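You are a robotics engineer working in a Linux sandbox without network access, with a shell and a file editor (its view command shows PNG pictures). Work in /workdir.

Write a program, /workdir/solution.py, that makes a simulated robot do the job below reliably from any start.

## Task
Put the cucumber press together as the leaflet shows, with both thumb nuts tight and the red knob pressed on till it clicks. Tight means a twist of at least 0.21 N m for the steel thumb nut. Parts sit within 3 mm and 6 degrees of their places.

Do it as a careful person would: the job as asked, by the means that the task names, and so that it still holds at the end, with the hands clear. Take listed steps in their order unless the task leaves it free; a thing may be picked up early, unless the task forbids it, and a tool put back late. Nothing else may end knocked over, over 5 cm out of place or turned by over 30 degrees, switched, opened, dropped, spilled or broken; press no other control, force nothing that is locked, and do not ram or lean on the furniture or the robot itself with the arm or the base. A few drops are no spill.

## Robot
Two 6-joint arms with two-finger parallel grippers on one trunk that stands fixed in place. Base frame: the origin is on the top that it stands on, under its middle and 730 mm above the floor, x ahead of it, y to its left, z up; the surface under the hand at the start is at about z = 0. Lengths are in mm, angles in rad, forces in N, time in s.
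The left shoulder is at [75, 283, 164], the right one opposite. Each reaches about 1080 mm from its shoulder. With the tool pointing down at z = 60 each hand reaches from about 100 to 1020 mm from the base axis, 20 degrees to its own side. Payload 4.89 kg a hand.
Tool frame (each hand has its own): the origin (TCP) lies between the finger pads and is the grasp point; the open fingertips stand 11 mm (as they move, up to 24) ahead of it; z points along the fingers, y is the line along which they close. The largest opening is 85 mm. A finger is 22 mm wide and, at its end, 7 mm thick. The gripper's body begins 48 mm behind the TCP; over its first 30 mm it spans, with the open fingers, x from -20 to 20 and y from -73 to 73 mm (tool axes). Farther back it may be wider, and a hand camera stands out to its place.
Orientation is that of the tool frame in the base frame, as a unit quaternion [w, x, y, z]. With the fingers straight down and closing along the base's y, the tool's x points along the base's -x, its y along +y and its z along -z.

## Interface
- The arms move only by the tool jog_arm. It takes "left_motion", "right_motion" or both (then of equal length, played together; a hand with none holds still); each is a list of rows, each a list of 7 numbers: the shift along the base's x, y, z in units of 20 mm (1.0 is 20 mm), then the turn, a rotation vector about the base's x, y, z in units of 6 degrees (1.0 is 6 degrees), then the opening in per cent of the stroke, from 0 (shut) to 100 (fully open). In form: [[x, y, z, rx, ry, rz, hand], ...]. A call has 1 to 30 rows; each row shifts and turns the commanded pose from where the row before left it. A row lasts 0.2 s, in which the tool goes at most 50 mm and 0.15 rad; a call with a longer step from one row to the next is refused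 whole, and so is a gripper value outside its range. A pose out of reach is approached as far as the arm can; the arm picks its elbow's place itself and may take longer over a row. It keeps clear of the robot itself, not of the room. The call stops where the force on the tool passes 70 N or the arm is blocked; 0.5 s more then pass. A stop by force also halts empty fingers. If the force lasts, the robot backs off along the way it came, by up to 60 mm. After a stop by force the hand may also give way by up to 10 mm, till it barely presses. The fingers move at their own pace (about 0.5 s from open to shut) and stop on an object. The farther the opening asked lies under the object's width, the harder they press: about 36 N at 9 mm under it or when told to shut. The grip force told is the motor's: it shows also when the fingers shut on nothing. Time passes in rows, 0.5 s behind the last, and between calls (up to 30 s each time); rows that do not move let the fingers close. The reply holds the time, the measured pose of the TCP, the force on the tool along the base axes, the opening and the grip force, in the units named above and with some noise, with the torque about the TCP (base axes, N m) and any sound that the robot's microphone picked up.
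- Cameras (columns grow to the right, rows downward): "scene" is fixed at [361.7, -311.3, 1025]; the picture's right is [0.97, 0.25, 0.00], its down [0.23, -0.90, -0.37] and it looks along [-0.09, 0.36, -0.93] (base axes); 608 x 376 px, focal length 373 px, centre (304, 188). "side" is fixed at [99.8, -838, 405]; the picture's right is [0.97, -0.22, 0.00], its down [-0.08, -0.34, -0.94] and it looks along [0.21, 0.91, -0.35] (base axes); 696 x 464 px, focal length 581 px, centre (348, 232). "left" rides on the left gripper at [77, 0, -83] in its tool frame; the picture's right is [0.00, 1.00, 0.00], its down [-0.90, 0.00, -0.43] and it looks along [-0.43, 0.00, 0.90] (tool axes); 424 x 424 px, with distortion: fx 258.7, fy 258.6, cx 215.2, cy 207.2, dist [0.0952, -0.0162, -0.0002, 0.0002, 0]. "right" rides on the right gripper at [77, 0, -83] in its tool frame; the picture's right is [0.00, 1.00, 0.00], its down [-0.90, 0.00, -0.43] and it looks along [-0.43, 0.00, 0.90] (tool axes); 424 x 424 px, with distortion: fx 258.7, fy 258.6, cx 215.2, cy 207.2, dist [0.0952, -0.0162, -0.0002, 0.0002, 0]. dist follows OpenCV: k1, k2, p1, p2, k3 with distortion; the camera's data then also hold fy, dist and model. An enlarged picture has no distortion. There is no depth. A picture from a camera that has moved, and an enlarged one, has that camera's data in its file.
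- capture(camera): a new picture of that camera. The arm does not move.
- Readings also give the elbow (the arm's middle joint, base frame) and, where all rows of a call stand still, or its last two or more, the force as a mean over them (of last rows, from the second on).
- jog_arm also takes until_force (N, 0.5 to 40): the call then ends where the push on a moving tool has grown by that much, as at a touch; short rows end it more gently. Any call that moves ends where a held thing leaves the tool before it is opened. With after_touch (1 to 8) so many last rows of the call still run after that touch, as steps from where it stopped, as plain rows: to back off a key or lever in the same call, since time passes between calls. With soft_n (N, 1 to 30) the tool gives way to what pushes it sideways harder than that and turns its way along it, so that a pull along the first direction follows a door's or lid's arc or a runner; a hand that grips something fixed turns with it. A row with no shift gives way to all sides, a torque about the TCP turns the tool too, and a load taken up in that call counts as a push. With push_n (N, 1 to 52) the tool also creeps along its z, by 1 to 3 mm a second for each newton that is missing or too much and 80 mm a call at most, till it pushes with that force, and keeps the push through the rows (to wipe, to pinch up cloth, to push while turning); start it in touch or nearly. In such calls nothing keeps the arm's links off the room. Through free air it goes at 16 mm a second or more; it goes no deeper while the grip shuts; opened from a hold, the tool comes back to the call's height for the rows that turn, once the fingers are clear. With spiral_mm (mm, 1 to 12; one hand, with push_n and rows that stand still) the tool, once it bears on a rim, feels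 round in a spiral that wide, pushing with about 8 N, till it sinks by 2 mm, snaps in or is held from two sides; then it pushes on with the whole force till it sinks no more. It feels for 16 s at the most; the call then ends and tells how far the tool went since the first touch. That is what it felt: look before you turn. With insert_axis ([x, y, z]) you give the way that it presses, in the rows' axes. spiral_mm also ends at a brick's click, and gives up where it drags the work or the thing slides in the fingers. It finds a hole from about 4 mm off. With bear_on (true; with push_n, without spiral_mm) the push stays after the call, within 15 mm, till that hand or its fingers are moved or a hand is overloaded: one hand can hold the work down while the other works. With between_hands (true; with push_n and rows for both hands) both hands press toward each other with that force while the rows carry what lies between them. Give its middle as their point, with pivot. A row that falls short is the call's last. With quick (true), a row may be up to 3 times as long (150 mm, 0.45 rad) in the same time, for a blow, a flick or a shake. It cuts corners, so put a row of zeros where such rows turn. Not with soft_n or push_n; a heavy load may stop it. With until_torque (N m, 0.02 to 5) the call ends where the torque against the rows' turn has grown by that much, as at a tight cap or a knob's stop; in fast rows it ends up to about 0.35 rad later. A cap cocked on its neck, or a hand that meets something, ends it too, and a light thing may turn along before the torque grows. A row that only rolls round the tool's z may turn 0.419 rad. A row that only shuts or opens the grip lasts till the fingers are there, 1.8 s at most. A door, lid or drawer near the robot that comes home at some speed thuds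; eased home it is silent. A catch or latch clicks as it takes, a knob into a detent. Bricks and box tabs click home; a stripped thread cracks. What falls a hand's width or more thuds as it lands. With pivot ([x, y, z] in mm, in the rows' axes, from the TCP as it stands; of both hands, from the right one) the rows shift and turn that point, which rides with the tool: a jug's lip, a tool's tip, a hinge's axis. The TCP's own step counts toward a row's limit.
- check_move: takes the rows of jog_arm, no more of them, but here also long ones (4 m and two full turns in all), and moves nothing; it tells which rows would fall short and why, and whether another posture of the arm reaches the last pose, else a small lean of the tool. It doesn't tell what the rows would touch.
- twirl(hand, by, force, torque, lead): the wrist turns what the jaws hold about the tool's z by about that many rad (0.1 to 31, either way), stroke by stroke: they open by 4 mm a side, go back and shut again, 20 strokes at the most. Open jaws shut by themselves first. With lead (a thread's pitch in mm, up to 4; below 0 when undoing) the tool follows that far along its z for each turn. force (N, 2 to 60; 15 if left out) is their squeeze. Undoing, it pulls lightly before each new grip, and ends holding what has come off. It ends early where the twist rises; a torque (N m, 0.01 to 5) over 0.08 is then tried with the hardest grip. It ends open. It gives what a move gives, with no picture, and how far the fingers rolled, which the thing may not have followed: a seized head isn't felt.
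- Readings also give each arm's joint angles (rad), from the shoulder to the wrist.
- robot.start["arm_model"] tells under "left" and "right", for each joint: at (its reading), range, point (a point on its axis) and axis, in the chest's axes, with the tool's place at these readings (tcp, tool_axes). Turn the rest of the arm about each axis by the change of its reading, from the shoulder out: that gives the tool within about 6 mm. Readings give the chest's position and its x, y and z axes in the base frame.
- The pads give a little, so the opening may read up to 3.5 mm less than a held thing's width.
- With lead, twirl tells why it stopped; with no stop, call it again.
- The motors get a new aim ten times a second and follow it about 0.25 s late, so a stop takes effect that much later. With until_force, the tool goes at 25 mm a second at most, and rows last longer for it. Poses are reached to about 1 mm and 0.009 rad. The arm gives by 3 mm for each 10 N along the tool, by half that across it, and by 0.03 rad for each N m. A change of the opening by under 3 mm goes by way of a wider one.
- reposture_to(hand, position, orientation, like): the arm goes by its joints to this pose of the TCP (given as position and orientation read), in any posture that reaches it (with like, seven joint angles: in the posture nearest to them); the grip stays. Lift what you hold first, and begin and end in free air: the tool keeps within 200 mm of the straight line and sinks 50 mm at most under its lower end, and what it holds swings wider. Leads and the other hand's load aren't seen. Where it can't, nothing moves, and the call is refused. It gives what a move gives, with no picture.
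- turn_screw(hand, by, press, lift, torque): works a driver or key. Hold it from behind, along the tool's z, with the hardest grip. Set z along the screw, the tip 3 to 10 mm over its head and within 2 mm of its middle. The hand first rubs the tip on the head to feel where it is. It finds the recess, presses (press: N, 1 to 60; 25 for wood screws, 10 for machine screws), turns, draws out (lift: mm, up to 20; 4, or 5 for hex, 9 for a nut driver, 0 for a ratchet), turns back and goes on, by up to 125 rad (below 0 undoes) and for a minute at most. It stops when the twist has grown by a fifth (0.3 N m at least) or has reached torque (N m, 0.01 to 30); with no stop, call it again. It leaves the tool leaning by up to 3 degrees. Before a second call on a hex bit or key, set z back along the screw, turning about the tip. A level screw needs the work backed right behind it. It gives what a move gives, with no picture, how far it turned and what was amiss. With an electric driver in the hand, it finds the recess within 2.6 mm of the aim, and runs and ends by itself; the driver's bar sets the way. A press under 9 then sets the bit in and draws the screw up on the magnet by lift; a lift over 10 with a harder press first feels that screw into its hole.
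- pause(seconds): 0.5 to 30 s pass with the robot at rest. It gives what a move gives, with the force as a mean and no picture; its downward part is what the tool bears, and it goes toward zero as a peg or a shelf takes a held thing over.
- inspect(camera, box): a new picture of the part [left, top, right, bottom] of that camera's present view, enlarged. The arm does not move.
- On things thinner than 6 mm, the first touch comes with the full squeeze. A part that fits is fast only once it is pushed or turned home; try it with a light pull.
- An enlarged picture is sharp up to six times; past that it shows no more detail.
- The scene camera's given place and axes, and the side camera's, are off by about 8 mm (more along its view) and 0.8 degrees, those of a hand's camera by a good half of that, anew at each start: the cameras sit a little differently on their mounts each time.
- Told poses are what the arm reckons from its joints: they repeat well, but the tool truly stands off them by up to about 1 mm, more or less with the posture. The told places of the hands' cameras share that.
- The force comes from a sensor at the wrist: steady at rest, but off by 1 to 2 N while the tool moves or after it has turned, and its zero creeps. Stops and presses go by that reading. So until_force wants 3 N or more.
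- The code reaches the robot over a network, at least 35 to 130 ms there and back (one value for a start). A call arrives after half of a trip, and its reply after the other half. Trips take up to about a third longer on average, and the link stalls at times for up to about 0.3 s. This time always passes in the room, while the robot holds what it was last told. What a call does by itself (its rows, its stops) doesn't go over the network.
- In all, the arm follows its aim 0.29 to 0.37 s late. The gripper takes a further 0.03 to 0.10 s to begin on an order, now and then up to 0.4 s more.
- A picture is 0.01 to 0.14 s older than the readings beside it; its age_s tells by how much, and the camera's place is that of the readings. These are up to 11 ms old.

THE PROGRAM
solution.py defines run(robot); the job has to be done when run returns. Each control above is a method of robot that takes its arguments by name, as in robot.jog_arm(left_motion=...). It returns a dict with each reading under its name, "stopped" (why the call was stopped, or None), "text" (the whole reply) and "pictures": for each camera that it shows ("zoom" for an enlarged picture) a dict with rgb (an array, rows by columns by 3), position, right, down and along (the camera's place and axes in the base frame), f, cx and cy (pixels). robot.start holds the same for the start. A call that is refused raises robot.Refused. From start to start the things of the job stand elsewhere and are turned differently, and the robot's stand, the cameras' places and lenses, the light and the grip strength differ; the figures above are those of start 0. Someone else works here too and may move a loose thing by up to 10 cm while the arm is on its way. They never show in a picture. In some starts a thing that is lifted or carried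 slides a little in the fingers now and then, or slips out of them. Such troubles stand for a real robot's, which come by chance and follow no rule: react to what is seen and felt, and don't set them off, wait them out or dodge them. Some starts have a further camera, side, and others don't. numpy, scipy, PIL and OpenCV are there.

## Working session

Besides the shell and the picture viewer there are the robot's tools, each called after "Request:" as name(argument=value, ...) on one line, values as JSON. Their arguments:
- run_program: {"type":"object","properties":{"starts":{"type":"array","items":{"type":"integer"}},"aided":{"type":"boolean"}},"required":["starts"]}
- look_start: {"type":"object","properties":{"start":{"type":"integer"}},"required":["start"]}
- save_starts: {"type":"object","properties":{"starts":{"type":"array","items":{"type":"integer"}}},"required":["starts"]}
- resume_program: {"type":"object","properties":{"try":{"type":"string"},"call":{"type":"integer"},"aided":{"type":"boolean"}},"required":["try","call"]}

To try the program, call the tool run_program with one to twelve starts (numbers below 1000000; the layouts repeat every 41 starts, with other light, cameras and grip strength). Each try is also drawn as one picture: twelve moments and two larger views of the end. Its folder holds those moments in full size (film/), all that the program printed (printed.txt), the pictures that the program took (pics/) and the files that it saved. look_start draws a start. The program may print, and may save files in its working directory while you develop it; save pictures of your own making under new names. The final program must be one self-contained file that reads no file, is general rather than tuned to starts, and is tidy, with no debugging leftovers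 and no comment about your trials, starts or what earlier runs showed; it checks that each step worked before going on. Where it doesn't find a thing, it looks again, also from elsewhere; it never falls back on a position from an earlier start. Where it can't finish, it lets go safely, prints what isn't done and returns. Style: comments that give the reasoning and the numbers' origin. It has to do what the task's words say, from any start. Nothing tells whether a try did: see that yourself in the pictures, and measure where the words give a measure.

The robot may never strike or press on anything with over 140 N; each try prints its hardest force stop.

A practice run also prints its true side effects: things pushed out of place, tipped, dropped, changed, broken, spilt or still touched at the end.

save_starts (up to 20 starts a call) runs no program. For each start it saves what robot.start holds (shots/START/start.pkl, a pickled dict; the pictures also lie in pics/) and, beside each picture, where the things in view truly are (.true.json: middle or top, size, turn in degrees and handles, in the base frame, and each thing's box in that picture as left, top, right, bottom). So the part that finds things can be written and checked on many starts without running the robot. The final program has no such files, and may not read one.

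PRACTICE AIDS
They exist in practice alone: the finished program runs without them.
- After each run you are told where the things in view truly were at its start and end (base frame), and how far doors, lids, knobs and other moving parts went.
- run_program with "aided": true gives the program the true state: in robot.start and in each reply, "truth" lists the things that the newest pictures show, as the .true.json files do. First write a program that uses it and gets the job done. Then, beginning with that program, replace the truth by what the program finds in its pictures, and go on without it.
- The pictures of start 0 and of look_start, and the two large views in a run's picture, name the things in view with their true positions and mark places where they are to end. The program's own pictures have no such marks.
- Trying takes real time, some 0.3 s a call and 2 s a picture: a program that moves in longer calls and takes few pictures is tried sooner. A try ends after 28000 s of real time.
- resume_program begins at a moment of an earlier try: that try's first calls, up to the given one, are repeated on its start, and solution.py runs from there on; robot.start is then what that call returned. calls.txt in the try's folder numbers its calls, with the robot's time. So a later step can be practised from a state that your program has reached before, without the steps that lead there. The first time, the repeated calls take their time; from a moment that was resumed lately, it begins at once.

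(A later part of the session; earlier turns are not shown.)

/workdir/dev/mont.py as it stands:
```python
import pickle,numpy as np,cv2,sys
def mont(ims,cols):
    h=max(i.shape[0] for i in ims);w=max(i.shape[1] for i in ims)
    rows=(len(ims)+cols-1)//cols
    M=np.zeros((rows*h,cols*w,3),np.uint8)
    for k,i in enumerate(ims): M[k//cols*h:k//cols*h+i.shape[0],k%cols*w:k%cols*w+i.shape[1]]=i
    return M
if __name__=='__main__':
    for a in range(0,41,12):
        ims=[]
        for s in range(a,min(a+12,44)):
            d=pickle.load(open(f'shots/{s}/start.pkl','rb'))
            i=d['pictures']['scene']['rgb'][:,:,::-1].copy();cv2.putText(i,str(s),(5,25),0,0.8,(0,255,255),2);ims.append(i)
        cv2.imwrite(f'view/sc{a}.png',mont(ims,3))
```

```bash
cd /workdir; ls -R runs; cat runs/004_start2/calls.txt; cat runs/004_start2/pics/*zoom*.json; file runs/004_start2/pics/*.png
```

```text
runs:
004_start2

runs/004_start2:
calls.txt
film
film.png
pics
printed.txt
solution.py

runs/004_start2/film:
00_0s.png
01_0s.png
02_0s.png
03_0s.png
04_0s.png
05_0s.png
06_1s.png
07_1s.png
08_1s.png
09_1s.png
10_1s.png
11_1s.png

runs/004_start2/pics:
000_left.json
000_left.png
000_right.json
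000_right.png
000_scene.json
000_scene.png
000_side.json
000_side.png
001_zoom.json
001_zoom.png
002_zoom.json
002_zoom.png
003_zoom.json
003_zoom.png
004_zoom.json
004_zoom.png
005_zoom.json
005_zoom.png
1 0.1 s inspect
2 0.3 s inspect
3 0.4 s inspect
4 0.5 s inspect
5 0.7 s inspect
{"position": [22.5, -18.1, 1014.0], "right": [0.0776, -0.997, 0.0], "down": [-0.9216, -0.0717, -0.3815], "along": [0.3803, 0.0296, -0.9244], "f": 1260.3, "cx": 234.2, "cy": 424.3, "age_s": 0.043}{"position": [22.5, -18.1, 1014.0], "right": [0.0776, -0.997, 0.0], "down": [-0.9216, -0.0717, -0.3815], "along": [0.3803, 0.0296, -0.9244], "f": 2075.7, "cx": 427.9, "cy": 632.6, "age_s": 0.049}{"position": [22.5, -18.1, 1014.0], "right": [0.0776, -0.997, 0.0], "down": [-0.9216, -0.0717, -0.3815], "along": [0.3803, 0.0296, -0.9244], "f": 2075.7, "cx": -32.2, "cy": 632.6, "age_s": 0.045}{"position": [22.5, -18.1, 1014.0], "right": [0.0776, -0.997, 0.0], "down": [-0.9216, -0.0717, -0.3815], "along": [0.3803, 0.0296, -0.9244], "f": 2717.1, "cx": 457.4, "cy": 457.3, "age_s": 0.062}{"position": [22.5, -18.1, 1014.0], "right": [0.0776, -0.997, 0.0], "down": [-0.9216, -0.0717, -0.3815], "along": [0.3803, 0.0296, -0.9244], "f": 2717.1, "cx": -92.6, "cy": 457.3, "age_s": 0.058}bash: file: command not found
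```

```bash
cd /workdir; cat > dev/m.py <<'E'
import sys,cv2,numpy as np
sys.path.insert(0,'/workdir/dev')
from mont import mont
# usage: m.py out cols scale files...
out,cols,sc=sys.argv[1],int(sys.argv[2]),float(sys.argv[3])
ims=[]
for f in sys.argv[4:]:
    i=cv2.imread(f); i=cv2.resize(i,None,fx=sc,fy=sc,interpolation=cv2.INTER_CUBIC if sc>1 else cv2.INTER_AREA)
    cv2.putText(i,f.split('/')[-1][:-4],(3,14),0,0.45,(0,255,255),1);ims.append(i)
M=mont(ims,cols);cv2.imwrite('/workdir/view/'+out+'.png',M);print(M.shape)
E
python3 dev/m.py a 2 1.6 runs/004_start2/pics/00[2-5]_zoom.png
```

```text
(1204, 1946, 3)
```

View /workdir/view/a.png

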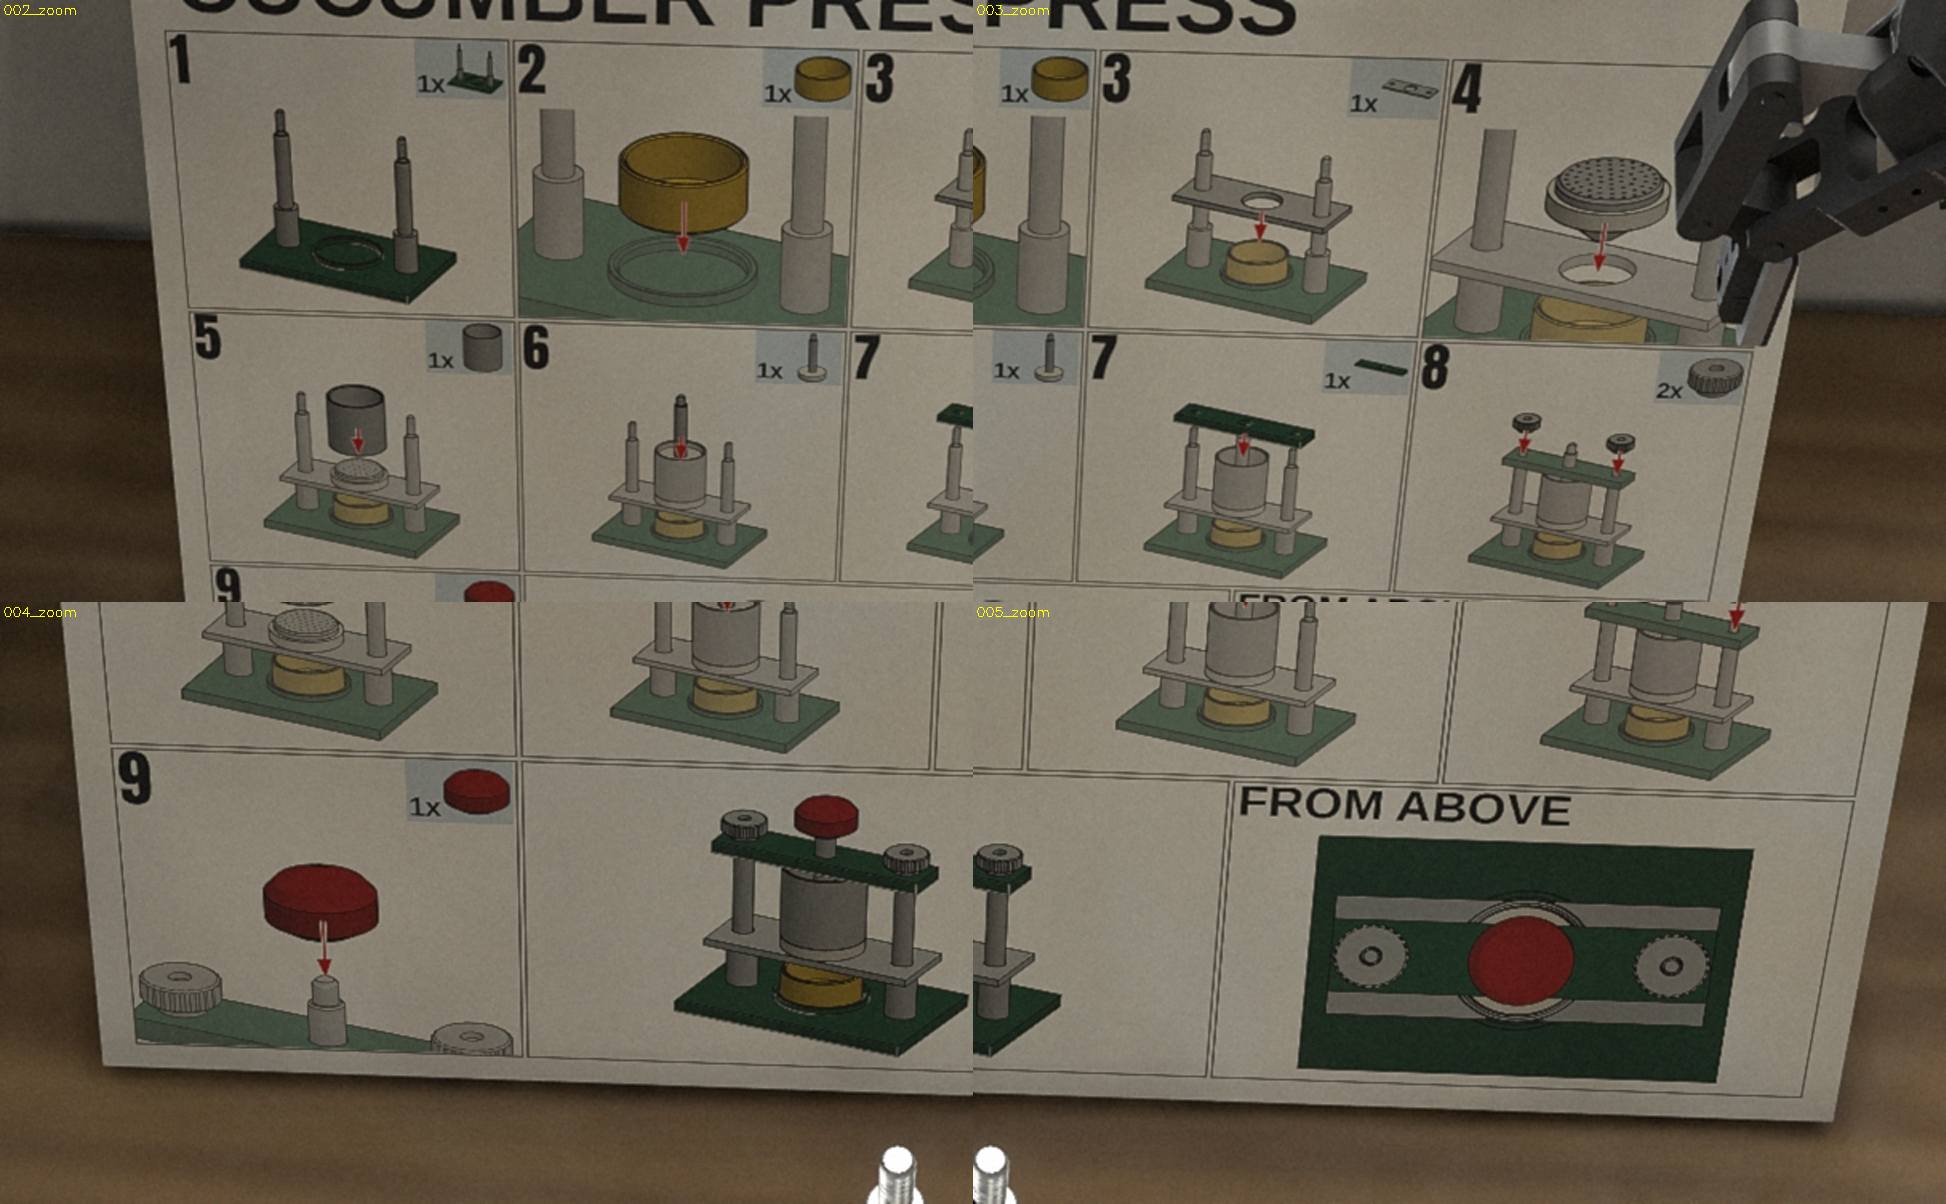

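```bash
cd /workdir; cat > solution.py <<'E'
import numpy as np
def proj(p,X):
    d=np.asarray(X,float)-p['position']
    return np.array([p['cx']+p['f']*d@p['right']/(d@p['along']),p['cy']+p['f']*d@p['down']/(d@p['along'])]),d@p['along']
def run(robot):
    s=robot.start
    for cam in ('side','scene'):
        p=s['pictures'][cam]
        for t in s['truth']:
            if 'leaflet' in t['name'] or 'cell' in t['name']: continue
            c,z=proj(p,t['centre']); r=max(t['size'])*0.72*p['f']/z
            try:
                o=robot.inspect(camera=cam,box=[int(c[0]-r),int(c[1]-r),int(c[0]+r),int(c[1]+r)])
                print(cam,t['name'],o['pictures']['zoom']['rgb'].shape,o['pictures']['zoom']['f']/p['f'],2*r)
            except robot.Refused as e: print(e)
E
```

```text
(no output)
```

Request:
run_program(starts=[2], aided=true)

```text
start 2: the program ran to its end; ended at 3 s after 24 calls; force stops 0; side effects: none; picture: runs/005_start2/film.png
truly, at the start (base frame, mm): press base middle [371.0, -49.0, 76.0], turned -151.0 degrees; juice cup middle [288.0, 113.0, 13.0], turned -80.0 degrees; press shelf middle [349.0, 229.0, 15.0], turned -15.0 degrees; strainer funnel middle [189.0, 60.0, 16.0], turned 59.0 degrees; press barrel middle [345.0, -195.0, 30.0], turned -8.0 degrees; press plunger middle [500.0, -339.0, 47.0], turned -177.0 degrees; press yoke middle [370.0, 309.0, 17.0], turned -15.0 degrees; steel thumb nut middle [184.0, -147.0, 8.0], turned -153.0 degrees; steel thumb nut middle [466.0, -187.0, 8.0], turned -40.0 degrees; palm knob middle [248.0, -284.0, 13.0], turned -43.0 degrees; cucumber press leaflet middle [608.0, -21.0, 133.0], turned -89.0 degrees; bar rest middle [359.0, 265.0, 6.0], turned -15.0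 degrees; cell cap middle [465.0, -515.0, 13.0], turned -90.0 degrees; strainer rest middle [365.0, 120.0, 9.0], turned -90.0 degrees; cell cap middle [390.0, -515.0, 13.0], turned -90.0 degrees
truly, at the end (base frame, mm): press base middle [371.0, -49.0, 76.0], turned -151.0 degrees; juice cup middle [288.0, 113.0, 13.0], turned -80.0 degrees; press shelf middle [349.0, 229.0, 15.0], turned -15.0 degrees; strainer funnel middle [189.0, 60.0, 16.0], turned 59.0 degrees; press barrel middle [345.0, -195.0, 30.0], turned -8.0 degrees; press plunger middle [500.0, -339.0, 47.0], turned -177.0 degrees; press yoke middle [370.0, 309.0, 17.0], turned -15.0 degrees; steel thumb nut middle [184.0, -147.0, 8.0], turned -153.0 degrees; steel thumb nut middle [466.0, -187.0, 8.0], turned -40.0 degrees; palm knob middle [248.0, -284.0, 13.0], turned -43.0 degrees; cucumber press leaflet middle [608.0, -21.0, 133.0], turned -89.0 degrees; bar rest middle [359.0, 265.0, 6.0], turned -15.0 degrees; cell cap middle [465.0, -515.0, 13.0], turned -90.0 degrees; strainer rest middle [365.0, 120.0, 9.0], turned -90.0 degrees; cell cap middle [390.0, -515.0, 13.0], turned -90.0 degrees
side press base (464, 696, 3) 2.6978030662241186 171.98355468807512
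side juice cup (464, 696, 3) 9.666824719456297 48.696513860701835
side press shelf (464, 696, 3) 3.9323534060376164 118.89076747553035
side strainer funnel (464, 696, 3) 8.592856013908644 54.20922748940689
side press barrel (464, 696, 3) 6.724830093251145 69.80133160313575
side press plunger (464, 696, 3) 3.712027817290975 124.44787456545025
side press yoke (464, 696, 3) 4.142879721827089 111.68083076990024
side steel thumb nut (464, 696, 3) 13.2574679943101 34.43476738544011
side steel thumb nut (464, 696, 3) 14.061008376797849 32.95668275146311
side palm knob (464, 696, 3) 8.285917496443812 55.715918254287864
side bar rest (464, 696, 3) 4.070333491386123 113.63070400347033
side strainer rest (464, 696, 3) 10.545756282598388 44.07652841198058
scene press base (376, 608, 3) 3.269820971867008 115.00885379698556
scene juice cup (376, 608, 3) 10.16304347826087 36.72803390097141
scene press shelf (376, 608, 3) 3.8765984654731462 97.3484482140995
scene strainer funnel (376, 608, 3) 9.40089514066496 39.656204942868314
scene press barrel (376, 608, 3) 9.40089514066496 39.472333214585255
scene press plunger (376, 608, 3) 6.373401534526854 59.57930857868465
scene press yoke (376, 608, 3) 3.8765984654731462 96.5698625343137
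scene steel thumb nut (376, 608, 3) 16.00149190110827 20.52498821299483
scene steel thumb nut (376, 608, 3) 16.00149190110827 18.53443166636706
scene palm knob (376, 608, 3) 13.42988064791134 28.286376846531276
scene bar rest (376, 608, 3) 3.958226768968457 94.88141933717651
scene strainer rest (376, 608, 3) 11.394927536231885 33.04018683148797
```

```bash
cd /workdir; python3 dev/m.py a 4 0.7 runs/005_start2/pics/00[1-9]_zoom.png runs/005_start2/pics/01[0-2]_zoom.png; python3 dev/m.py b 4 0.8 runs/005_start2/pics/01[3-9]_zoom.png runs/005_start2/pics/02[0-4]_zoom.png
```

```text
(975, 1948, 3)
(903, 1944, 3)
```

View /workdir/view/a.png

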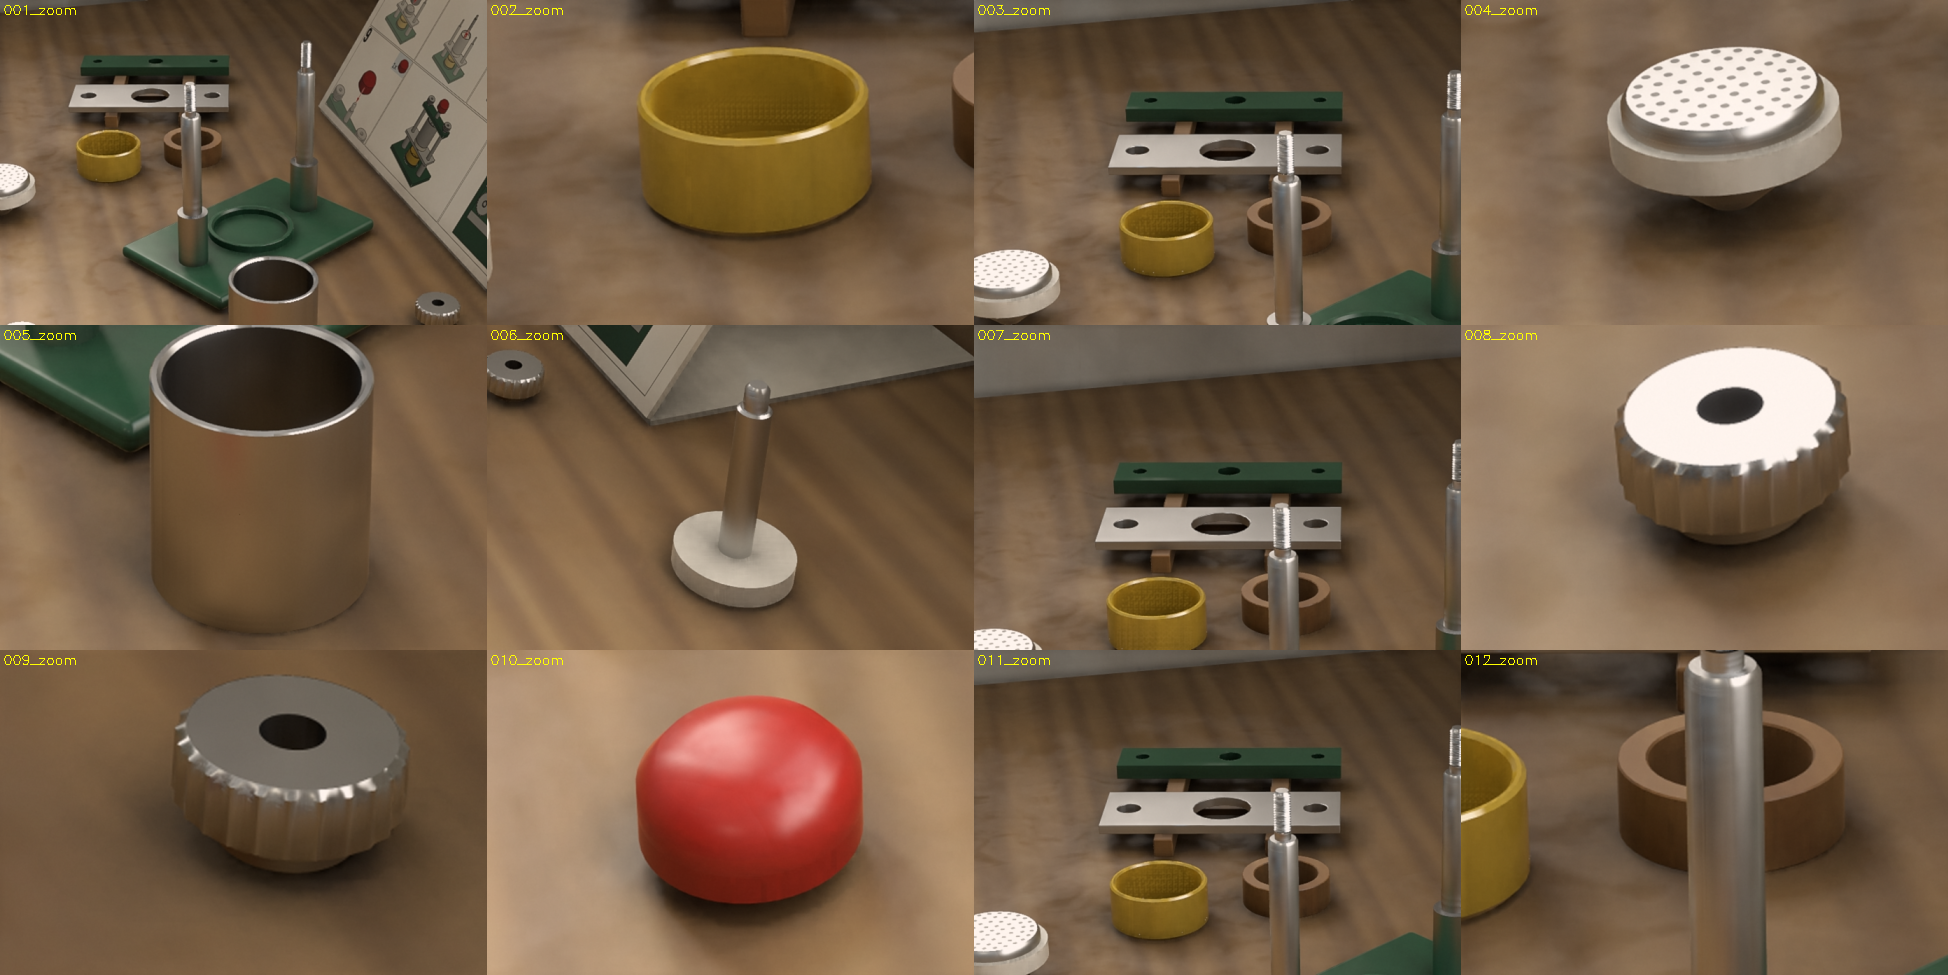

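View /workdir/view/b.png

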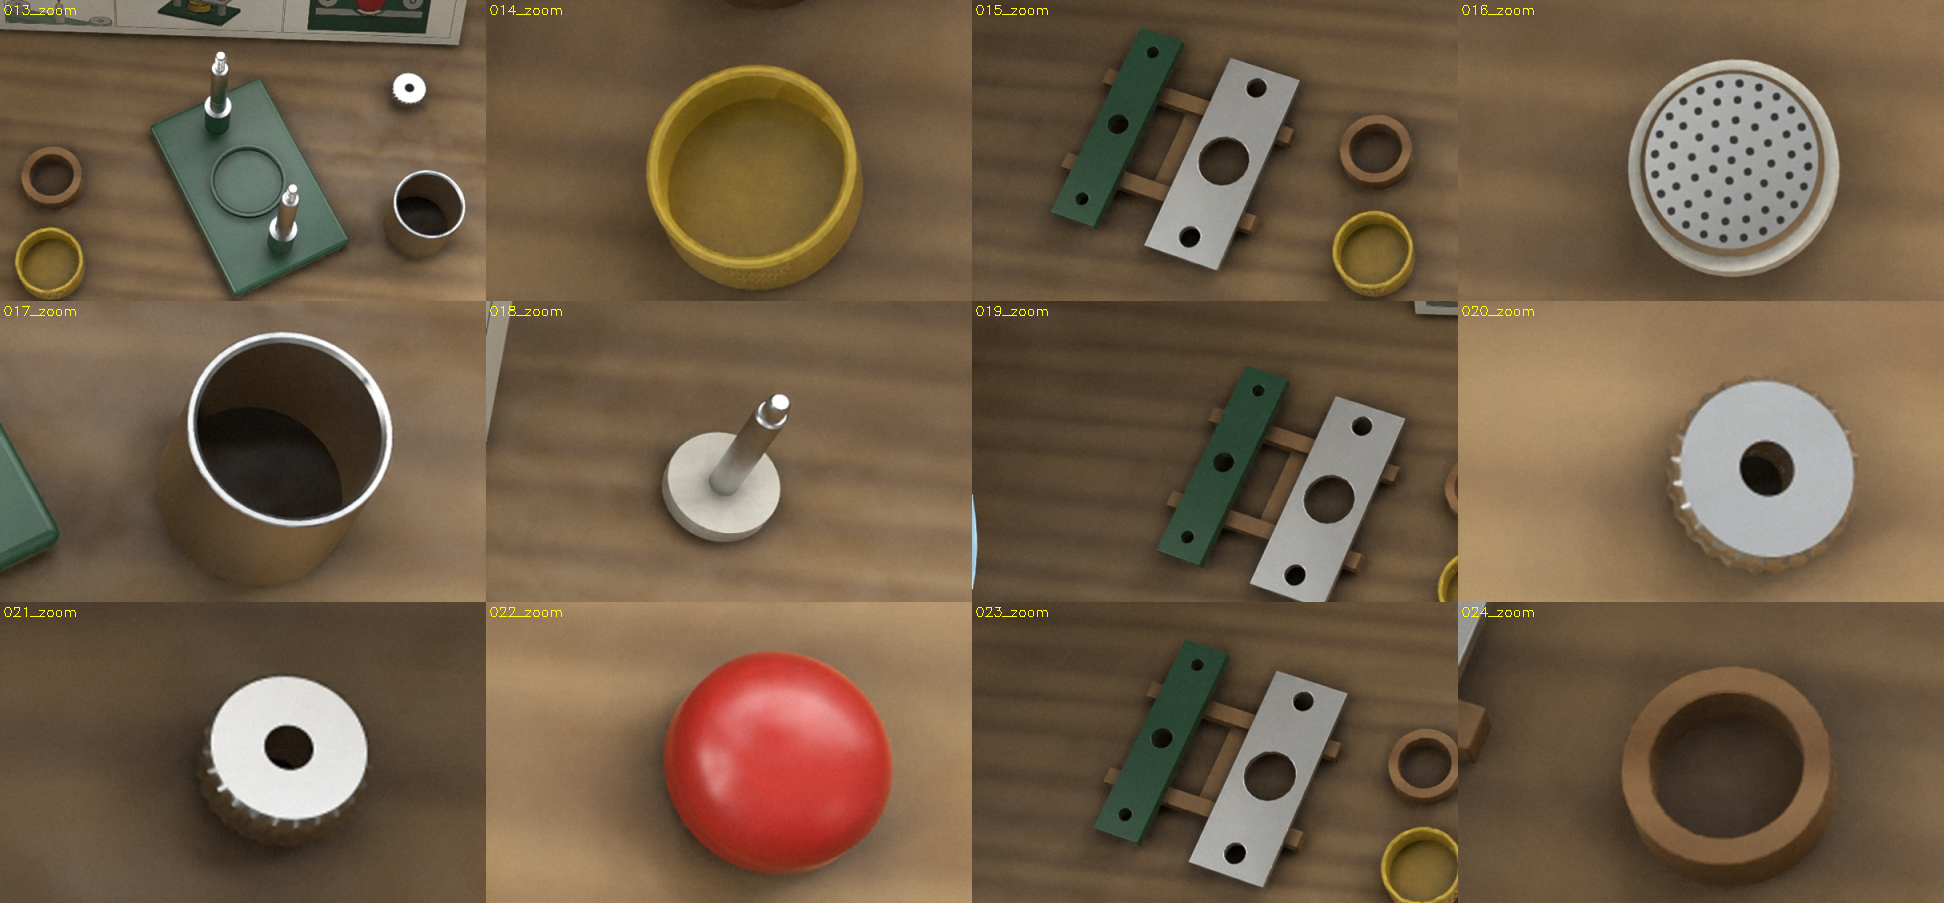

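```bash
cd /workdir; cat > dev/x0.py <<'E'
import numpy as np, time, pickle
from scipy.spatial.transform import Rotation as Rot
def proj(p,X):
    d=np.asarray(X,float)-p['position']
    return np.array([p['cx']+p['f']*d@p['right']/(d@p['along']),p['cy']+p['f']*d@p['down']/(d@p['along'])]),d@p['along']
DOWN=np.diag([-1.,1,-1])
def Rz(a): return Rot.from_rotvec([0,0,a]).as_matrix()
def Ry(a): return Rot.from_rotvec([0,a,0]).as_matrix()
def tool(yaw,lean=0): return Rz(yaw)@DOWN@Ry(lean)
LOG=open('log.txt','w')
def log(*a): print(*a,file=LOG,flush=True)
np.set_printoptions(precision=2,suppress=True,linewidth=200)
class X:
    def __init__(s,robot):
        s.r=robot;s.last=robot.start;s.open={h:100 if s.last[h+'_grasp_force']<2 else 0 for h in('left','right')};s.truth=robot.start.get('truth');s.n=0;s.pics=[]
    def call(s,name,**k):
        t=time.time();o=getattr(s.r,name)(**k);s.n+=1
        if 'left_position' in o: s.last=o
        s.dt=time.time()-t
        return o
    def pose(s,h):
        q=s.last[h+'_orientation'];return np.array(s.last[h+'_position']),Rot.from_quat([*q[1:],q[0]]).as_matrix()
    def show(s,h,tag=''):
        o=s.last;log(s.n,tag,o['time'],o[h+'_position'],o[h+'_orientation'],'F',o[h+'_contact_force'],'M',o[h+'_moment'],'w',o[h+'_width'],o[h+'_grasp_force'],o['stopped'],'dt %.1f'%s.dt,[l for l in o['text'].split('\n') if not l.startswith(('left_','right_','chest','time'))])
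    def move(s,h,p=None,R=None,opening=None,step=40,still=0,**k):
        p0,R0=s.pose(h)
        p=p0 if p is None else np.array(p,float);R=R0 if R is None else R
        if opening is not None: s.open[h]=opening
        rv=Rot.from_matrix(R@R0.T).as_rotvec();d=p-p0
        n=int(max(1,np.ceil(np.linalg.norm(d)/step),np.ceil(np.linalg.norm(rv)/0.14)))
        rows=[[*map(float,d/n/20),*map(float,np.degrees(rv)/n/6),s.open[h]]]*n+[[0]*6+[s.open[h]]]*still
        for i in range(0,len(rows),30):
            o=s.call('jog_arm',**{h+'_motion':rows[i:i+30]},**k);s.show(h,'move %s'%p)
            if o['stopped']:break
        return o
    def grip(s,h,opening,n=1,**k):
        s.open[h]=opening;o=s.call('jog_arm',**{h+'_motion':[[0]*6+[opening]]*n},**k);s.show(h,'grip');return o
    def zoom(s,cam,P,r):
        p=s.r.start['pictures'][cam];c,z=proj(p,P);r=r*p['f']/z
        H,W=p['rgb'].shape[:2]
        return s.call('inspect',camera=cam,box=[max(0,int(c[0]-r)),max(0,int(c[1]-r)),min(W,int(c[0]+r)),min(H,int(c[1]+r))])
E
cat dev/x0.py > solution.py; cat >> solution.py <<'E'
def run(robot):
    x=X(robot)
    log(robot.start['pictures']['side']['position'],robot.start['pictures']['side']['along'])
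    o=x.move('right',[511,-230,400]);log(list(o),type(o['pictures']),list(o['pictures']),o['text'])
    x.move('left',[500,420,420])
    x.move('right',[300,-330,330])
    x.move('right',[300,-330,130])
    a=robot.start['pictures']['side']['position'];yaw=np.arctan2(-330-a[1],300-a[0])-np.pi/2
    for dy in (0,np.pi/2):
        for op in (100,66,35,0):
            x.move('right',[300,-330,130],tool(yaw+dy),op,still=2)
            o=x.zoom('side',[300,-330,200],110)
            if dy==0: o=x.call('capture',camera='right');log(list(o),x.dt)
    o=x.call('inspect',camera='right',box=[100,200,324,424]);log(o['text'],x.dt,list(o))
    o=x.call('capture',camera='side')
    o=x.call('check_move',right_motion=[[-12,0,-3,0,0,0,100]]);log(o)
    o=x.call('check_move',right_motion=[[0,0,3,0,0,0,100]]);log(o)
    o=x.call('check_move',right_motion=[[0,0,3,0,0,30,100]]);log(o)
E
```

```text
(no output)
```

Request:
run_program(starts=[2])

```text
start 2: the program ran to its end; ended at 23 s after 29 calls; force stops 0; side effects: none; picture: runs/006_start2/film.png
truly, at the start (base frame, mm): press base middle [371.0, -49.0, 76.0], turned -151.0 degrees; juice cup middle [288.0, 113.0, 13.0], turned -80.0 degrees; press shelf middle [349.0, 229.0, 15.0], turned -15.0 degrees; strainer funnel middle [189.0, 60.0, 16.0], turned 59.0 degrees; press barrel middle [345.0, -195.0, 30.0], turned -8.0 degrees; press plunger middle [500.0, -339.0, 47.0], turned -177.0 degrees; press yoke middle [370.0, 309.0, 17.0], turned -15.0 degrees; steel thumb nut middle [184.0, -147.0, 8.0], turned -153.0 degrees; steel thumb nut middle [466.0, -187.0, 8.0], turned -40.0 degrees; palm knob middle [248.0, -284.0, 13.0], turned -43.0 degrees; cucumber press leaflet middle [608.0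, -21.0, 133.0], turned -89.0 degrees; bar rest middle [359.0, 265.0, 6.0], turned -15.0 degrees; cell cap middle [465.0, -515.0, 13.0], turned -90.0 degrees; strainer rest middle [365.0, 120.0, 9.0], turned -90.0 degrees; cell cap middle [390.0, -515.0, 13.0], turned -90.0 degrees
truly, at the end (base frame, mm): press base middle [371.0, -49.0, 76.0], turned -151.0 degrees; juice cup middle [288.0, 113.0, 13.0], turned -80.0 degrees; press shelf middle [349.0, 229.0, 15.0], turned -15.0 degrees; strainer funnel middle [189.0, 60.0, 16.0], turned 59.0 degrees; press barrel middle [345.0, -195.0, 30.0], turned -8.0 degrees; press plunger middle [500.0, -339.0, 47.0], turned -177.0 degrees; press yoke middle [370.0, 309.0, 17.0], turned -15.0 degrees; steel thumb nut middle [184.0, -147.0, 8.0], turned -153.0 degrees; steel thumb nut middle [466.0, -187.0, 8.0], turned -40.0 degrees; palm knob middle [248.0, -284.0, 13.0], turned -43.0 degrees; gear cover middle [380.0, -605.0, 17.0], turned -180.0 degrees; cover rest middle [380.0, -605.0, 6.0], turned 0.0 degrees; cucumber press leaflet middle [608.0, -21.0, 133.0], turned -89.0 degrees
```

```bash
cd /workdir; cut -c1-400 runs/006_start2/log.txt; ls runs/006_start2/pics/*.png | tr '\n' ' ' | sed 's/runs.006_start2.pics.//g'; python3 dev/m.py a 3 0.9 runs/006_start2/pics/*_zoom.png
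```

```text
[ 149.8 -831.2  465.3] [ 0.25  0.88 -0.39]
1 move [ 511. -230.  400.] 1.1 [510.9, -230.0, 399.7] [0.001, -0.001, 1.0, 0.001] F [-0.2, -0.3, -0.2] M [0.04, -0.04, 0.0] w 85.2 0.1 None dt 0.9 ["right joints allow a turn about the tool's z of: [2.793, -3.142]"]
['stopped', 'text', 'time', 'left_position', 'left_orientation', 'left_contact_force', 'left_moment', 'left_width', 'left_grasp_force', 'left_joint angles', 'left_elbow', 'right_position', 'right_orientation', 'right_contact_force', 'right_moment', 'right_width', 'right_grasp_force', 'right_joint angles', 'right_elbow', "right joints allow a turn about the tool's z of", 'chest position', 'chest ax
left_position: [623.4, 345.3, 276.9]
left_orientation: [0.0, 0.0, 1.0, 0.0]
left_contact_force: [0.1, -0.1, -0.2]
left_moment: [0.0, 0.03, 0.01]
left_width: 85.2
left_grasp_force: 0.1
left_joint angles: [-0.106, 0.155, 0.0, 1.583, 1.738, 1.571, -0.106]
left_elbow: [125.9, 420.0, 584.0]
right_position: [510.9, -230.0, 399.7]
right_orientation: [0.001, -0.001, 1.0, 0.001]
right_contact_force: [-0.2, -0.3, -0.2]
right_moment: [0.04, -0.04, 0.0]
right_width: 85.2
right_grasp_force: 0.1
right_joint angles: [0.12, -0.044, 0.0, 1.478, 1.436, 1.569, 0.119]
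right_elbow: [40.9, -414.9, 588.9]
right joints allow a turn about the tool's z of: [2.793, -3.142]
chest position: [-0.1, 0.1, 164.0]
chest axes: [[1.0, 0.0, 0.0], [0.0, 1.0, 0.0], [0.0, 0.0, 1.0]]
2 move [500. 420. 420.] 3.1 [499.4, 419.2, 419.9] [0.002, 0.0, 1.0, -0.001] F [-0.1, -0.2, -0.1] M [0.04, 0.0, 0.01] w 85.2 0.0 None dt 1.4 ["left joints allow a turn about the tool's z of: [2.618, -3.316]"]
3 move [ 300. -330.  330.] 5.2 [300.1, -329.8, 330.5] [0.002, -0.001, 1.0, 0.002] F [0.0, -0.2, 0.0] M [0.02, -0.01, 0.0] w 85.2 0.2 None dt 1.7 ["right joints allow a turn about the tool's z of: [3.142, -2.793]"]
4 move [ 300. -330.  130.] 7.2 [299.8, -330.1, 130.0] [-0.001, -0.001, 1.0, 0.001] F [0.1, -0.2, 0.4] M [0.03, -0.03, 0.05] w 85.2 0.0 None dt 1.7 ["right joints allow a turn about the tool's z of: [3.142, -2.793]"]
5 move [ 300. -330.  130.] 8.9 [301.0, -329.8, 129.9] [0.0, 0.147, 0.989, 0.001] F [-0.1, -0.6, -0.4] M [0.04, -0.03, -0.02] w 85.2 0.0 None dt 1.2 ["right joints allow a turn about the tool's z of: [2.967, -3.142]"]
['stopped', 'text', 'taken', 'pictures'] 0.7629604339599609
8 move [ 300. -330.  130.] 10.6 [299.8, -330.1, 129.8] [0.0, 0.143, 0.99, 0.001] F [-0.2, -0.4, -0.6] M [0.03, -0.04, -0.02] w 56.0 0.1 None dt 1.0 ["right joints allow a turn about the tool's z of: [2.967, -3.142]"]
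['stopped', 'text', 'taken', 'pictures'] 0.6458785533905029
11 move [ 300. -330.  130.] 12.2 [299.8, -329.9, 130.8] [0.001, 0.146, 0.989, -0.004] F [-0.3, -0.7, -0.4] M [0.06, -0.06, -0.03] w 30.0 0.0 None dt 1.0 ["right joints allow a turn about the tool's z of: [2.967, -3.142]"]
['stopped', 'text', 'taken', 'pictures'] 0.5488851070404053
14 move [ 300. -330.  130.] 13.8 [299.7, -330.2, 129.8] [0.0, 0.147, 0.989, 0.001] F [-0.1, -0.5, -0.4] M [0.04, -0.03, -0.03] w 0.0 22.9 None dt 1.1 ["right joints allow a turn about the tool's z of: [2.967, -3.142]"]
['stopped', 'text', 'taken', 'pictures'] 0.6131272315979004
17 move [ 300. -330.  130.] 17.6 [299.8, -330.0, 129.6] [0.0, -0.598, 0.802, 0.001] F [0.2, 1.2, 2.5] M [0.02, -0.03, 0.1] w 84.8 0.0 None dt 2.7 ["right joints allow a turn about the tool's z of: [4.538, -1.571]"]
19 move [ 300. -330.  130.] 19.1 [299.9, -329.9, 129.6] [-0.002, -0.598, 0.802, -0.002] F [0.5, 1.2, 2.6] M [0.01, 0.01, 0.09] w 56.0 0.0 None dt 0.9 ["right joints allow a turn about the tool's z of: [4.538, -1.571]"]
21 move [ 300. -330.  130.] 20.6 [299.8, -329.9, 130.6] [0.0, -0.597, 0.802, 0.001] F [0.4, 1.5, 2.5] M [-0.04, -0.01, 0.09] w 30.0 0.0 None dt 0.9 ["right joints allow a turn about the tool's z of: [4.538, -1.571]"]
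23 move [ 300. -330.  130.] 22.1 [299.8, -329.9, 130.6] [0.0, -0.597, 0.802, 0.001] F [0.5, 1.3, 2.3] M [-0.01, -0.01, 0.09] w 0.0 24.4 None dt 0.9 ["right joints allow a turn about the tool's z of: [4.538, -1.571]"]
1.93 times; it has an f, cx and cy of its own 0.5176329612731934 ['stopped', 'text', '1.93 times; it has an f, cx and cy of its own', 'pictures']
{'stopped': None, 'text': "right hand would fall short: row 1 (row 1: the arm would meet the robot's body; short by 186.0 mm and 0.0 rad; no clear posture reaches the last pose from here)", 'right hand would fall short': "row 1 (row 1: the arm would meet the robot's body; short by 186.0 mm and 0.0 rad; no clear posture reaches the last pose from here)", 'pictures': {}}
{'stopped': None, 'text': 'every row is in reach', 'every row is in reach': '', 'pictures': {}}
{'stopped': None, 'text': 'right hand would fall short: row 1 (row 1: joint 6 at its end (1 is at the shoulder); short by 30.0 mm and 1.553 rad; another posture of the arm reaches the last pose)', 'right hand would fall short': 'row 1 (row 1: joint 6 at its end (1 is at the shoulder); short by 30.0 mm and 1.553 rad; another posture of the arm reaches the last pose)', 'pictures': {}}
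000_left.png 000_right.png 000_scene.png 000_side.png 007_zoom.png 008_right.png 011_zoom.png 012_right.png 014_zoom.png 015_right.png 017_zoom.png 018_right.png 021_zoom.png 023_zoom.png 025_zoom.png 027_zoom.png 028_zoom.png 029_side.png (1254, 1878, 3)
```

View /workdir/view/a.png

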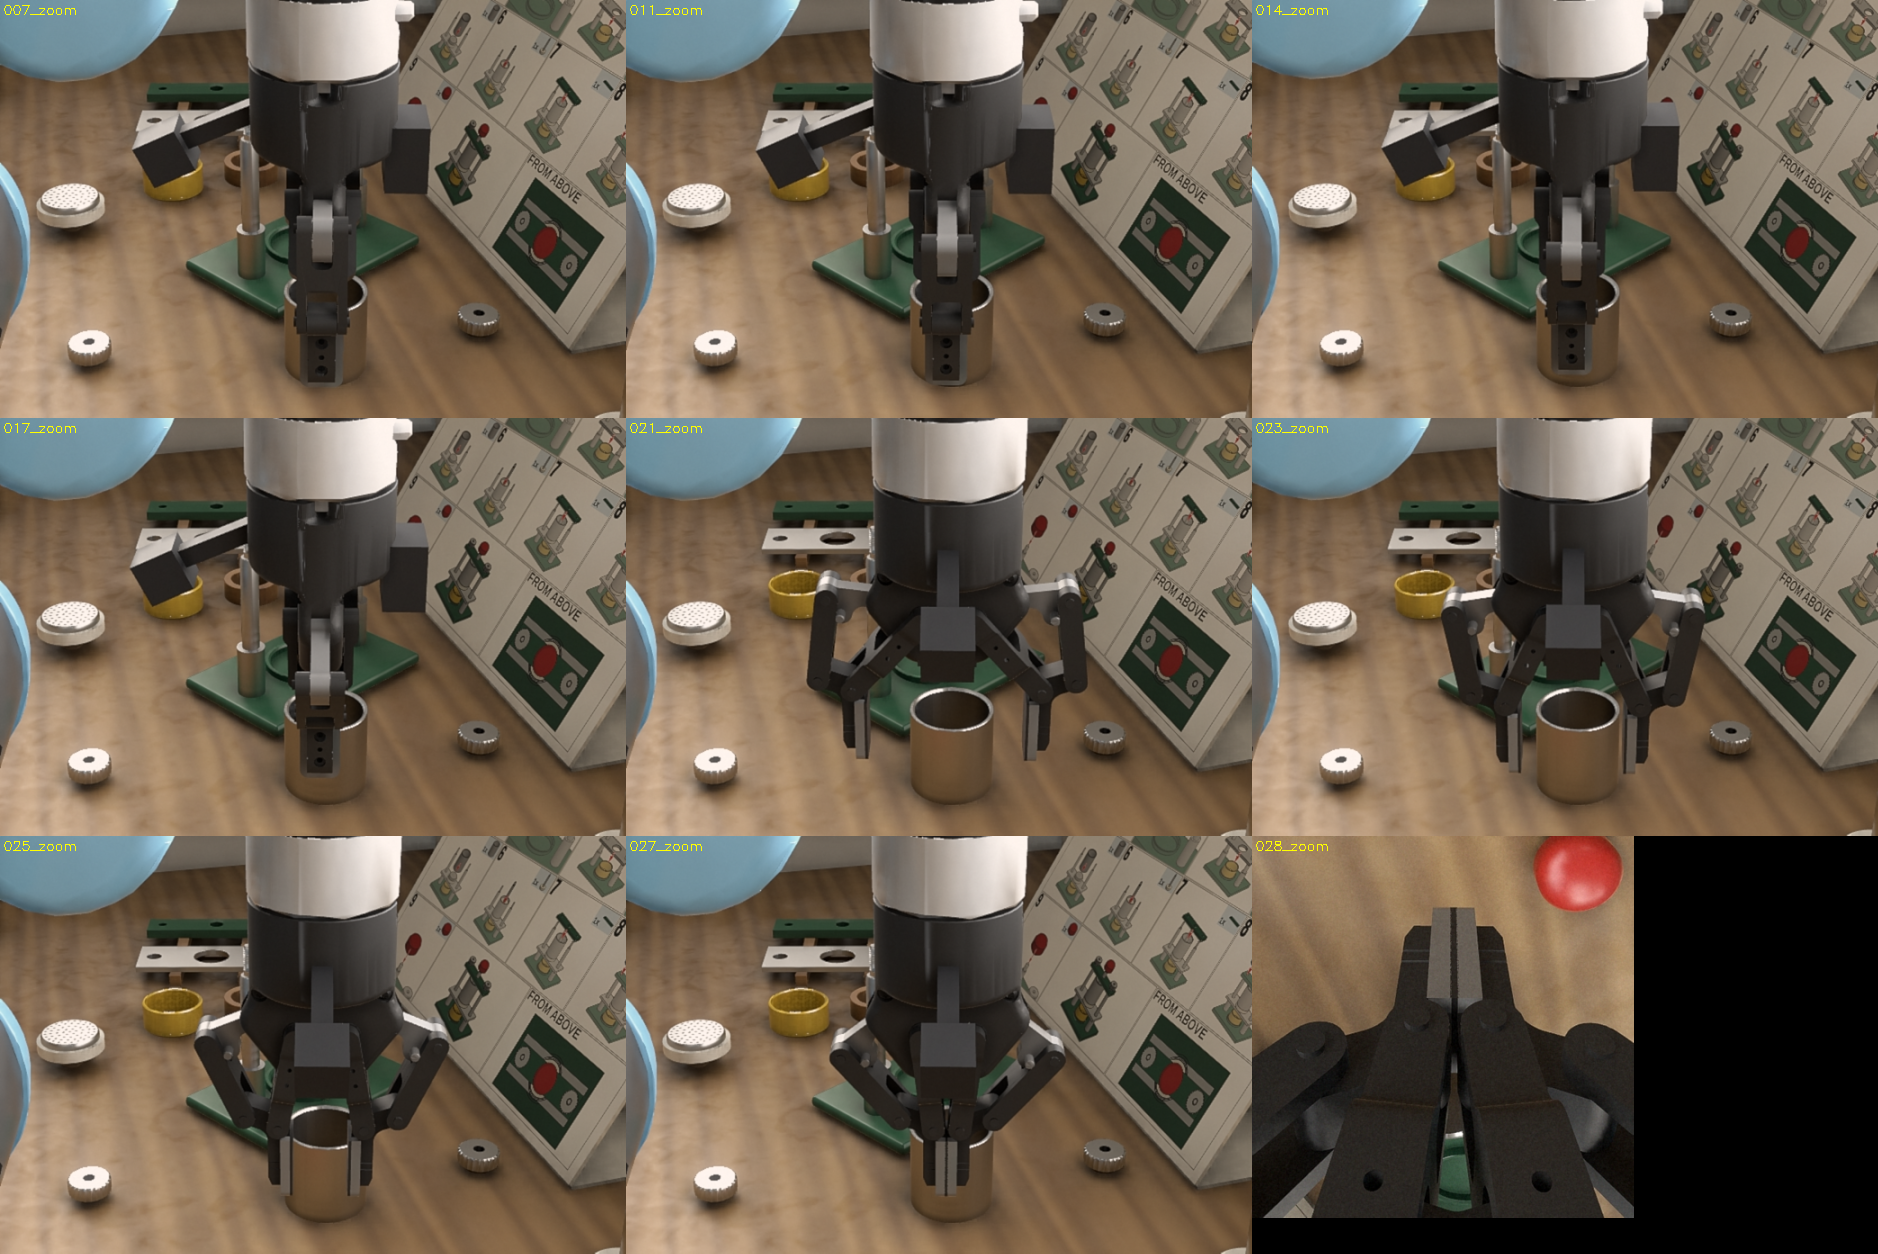

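```bash
cd /workdir; cat > dev/u.py <<'E'
import json,numpy as np,cv2
from scipy.spatial.transform import Rotation as Rot
np.set_printoptions(precision=2,suppress=True,linewidth=200)
def load(f):
    p=json.load(open(f[:-4]+'.json'))
    for k in('position','right','down','along','dist'):
        if k in p:p[k]=np.array(p[k],float)
    p['rgb']=cv2.imread(f)[:,:,::-1].copy();return p
def ray(p,u,v):
    return p['along']+p['right']*(u-p['cx'])/p['f']+p['down']*(v-p['cy'])/p['f']
def onplane(p,u,v,P0,n):
    d=ray(p,u,v);return p['position']+d*((np.array(P0)-p['position'])@n)/(d@n)
E
python3 - <<'E'
import sys;sys.path.insert(0,'dev')
from u import *
p=load('runs/006_start2/pics/007_zoom.png')
R=Rot.from_quat([.147,.989,.001,0]).as_matrix();P=np.array([301,-329.8,129.9])
for n,(u,v),y in [('tip',(321,386),-49),('cam low',(152,187),-12),('cam out',(133,151),-12),('cam in',(198,167),-12),('box low in',(383,193),-12),('box low out',(428,193),-12),('box top',(430,127),-12),('body L',(250,135),0),('body R',(398,100),0),('body top',(248,60),0)]:
    print(n,R.T@(onplane(p,u/.9,v/.9,P+R[:,1]*y,R[:,1])-P))
E
cat dev/x0.py > solution.py; cat >> solution.py <<'E'
def run(robot):
    x=X(robot)
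    T={}
    for t in x.truth: T.setdefault(t['name'],t)
    x.move('right',[511,-230,400])
    x.move('left',[500,420,420])
    rec=[]
    def view(h,name,P,yaw,dist,lean,r):
        R=tool(yaw,lean);c=np.array([77,0,-83.])+dist*np.array([-.3,0,.954])
        p=np.array(P)-R@c
        x.move(h,p,R,still=1)
        cc=np.array([215.2,207.2-258.7*np.tan(np.arcsin(.43)-np.arcsin(.3))]);q=r/dist*258
        o=x.call('inspect',camera=h,box=[int(max(0,cc[0]-q)),int(max(0,cc[1]-q)),int(cc[0]+q),int(cc[1]+q)])
        rec.append((h,name,x.pose(h),o['pictures']['zoom']))
        if name=='press base' and r>80:
            o=x.call('capture',camera=h);rec.append((h,'full',x.pose(h),o['pictures'][h]))
    for h,names in (('right',['press base','press barrel','press plunger','steel thumb nut','palm knob']),('left',['press base','juice cup','press shelf','press yoke','strainer funnel'])):
        for n in names:
            t=T[n]
            for yaw in (-1.5,0,1.5):
                view(h,n,t['centre'],yaw,290 if n!='press base' else 240,0,max(t['size'])*.65)
        x.move(h,[400,-480 if h=='right' else 480,350],tool(0))
    pickle.dump((rec,x.truth),open('rec.pkl','wb'))
E
```

```text
tip [ -3.05 -49.     6.83]
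cam low [ 84.29 -12.   -88.13]
cam out [  92.85  -12.   -108.25]
cam in [ 60.26 -12.   -99.62]
box low in [-34.03 -12.   -85.77]
box low out [-57.   -12.   -85.98]
box top [ -56.33  -12.   -122.55]
body L [  34.31    0.   -112.37]
body R [ -40.82    0.   -132.18]
body top [  34.58   -0.   -153.04]
```

Request:
run_program(starts=[2], aided=true)

```text
start 2: the program ran to its end; ended at 127 s after 70 calls; force stops 0; side effects: none; picture: runs/007_start2/film.png
truly, at the start (base frame, mm): press base middle [371.0, -49.0, 76.0], turned -151.0 degrees; juice cup middle [288.0, 113.0, 13.0], turned -80.0 degrees; press shelf middle [349.0, 229.0, 15.0], turned -15.0 degrees; strainer funnel middle [189.0, 60.0, 16.0], turned 59.0 degrees; press barrel middle [345.0, -195.0, 30.0], turned -8.0 degrees; press plunger middle [500.0, -339.0, 47.0], turned -177.0 degrees; press yoke middle [370.0, 309.0, 17.0], turned -15.0 degrees; steel thumb nut middle [184.0, -147.0, 8.0], turned -153.0 degrees; steel thumb nut middle [466.0, -187.0, 8.0], turned -40.0 degrees; palm knob middle [248.0, -284.0, 13.0], turned -43.0 degrees; cucumber press leaflet middle [608.0, -21.0, 133.0], turned -89.0 degrees; bar rest middle [359.0, 265.0, 6.0], turned -15.0 degrees; cell cap middle [465.0, -515.0, 13.0], turned -90.0 degrees; strainer rest middle [365.0, 120.0, 9.0], turned -90.0 degrees; cell cap middle [390.0, -515.0, 13.0], turned -90.0 degrees
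truly, at the end (base frame, mm): press base middle [371.0, -49.0, 76.0], turned -151.0 degrees; juice cup middle [288.0, 113.0, 13.0], turned -80.0 degrees; press shelf middle [349.0, 229.0, 15.0], turned -15.0 degrees; strainer funnel middle [189.0, 60.0, 16.0], turned 59.0 degrees; press barrel middle [345.0, -195.0, 30.0], turned -8.0 degrees; press plunger middle [500.0, -339.0, 47.0], turned -177.0 degrees; press yoke middle [370.0, 309.0, 17.0], turned -15.0 degrees; steel thumb nut middle [184.0, -147.0, 8.0], turned -153.0 degrees; steel thumb nut middle [466.0, -187.0, 8.0], turned -40.0 degrees; palm knob middle [248.0, -284.0, 13.0], turned -43.0 degrees; cell cap middle [390.0, -515.0, 13.0], turned -90.0 degrees; round cell middle [320.0, -515.0, 25.0], turned -90.0 degrees; cell cap middle [465.0, -515.0, 13.0], turned -90.0 degrees; round cell middle [255.0, -515.0, 25.0], turned -90.0 degrees; gear cover middle [380.0, -605.0, 17.0], turned -180.0 degrees; cover rest middle [380.0, -605.0, 6.0], turned 0.0 degrees
```

```bash
cd /workdir; grep -v "None dt" runs/007_start2/log.txt | cut -c1-300;  python3 dev/m.py a 6 0.75 runs/007_start2/pics/*_zoom.png
```

```text
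(1590, 1908, 3)
```

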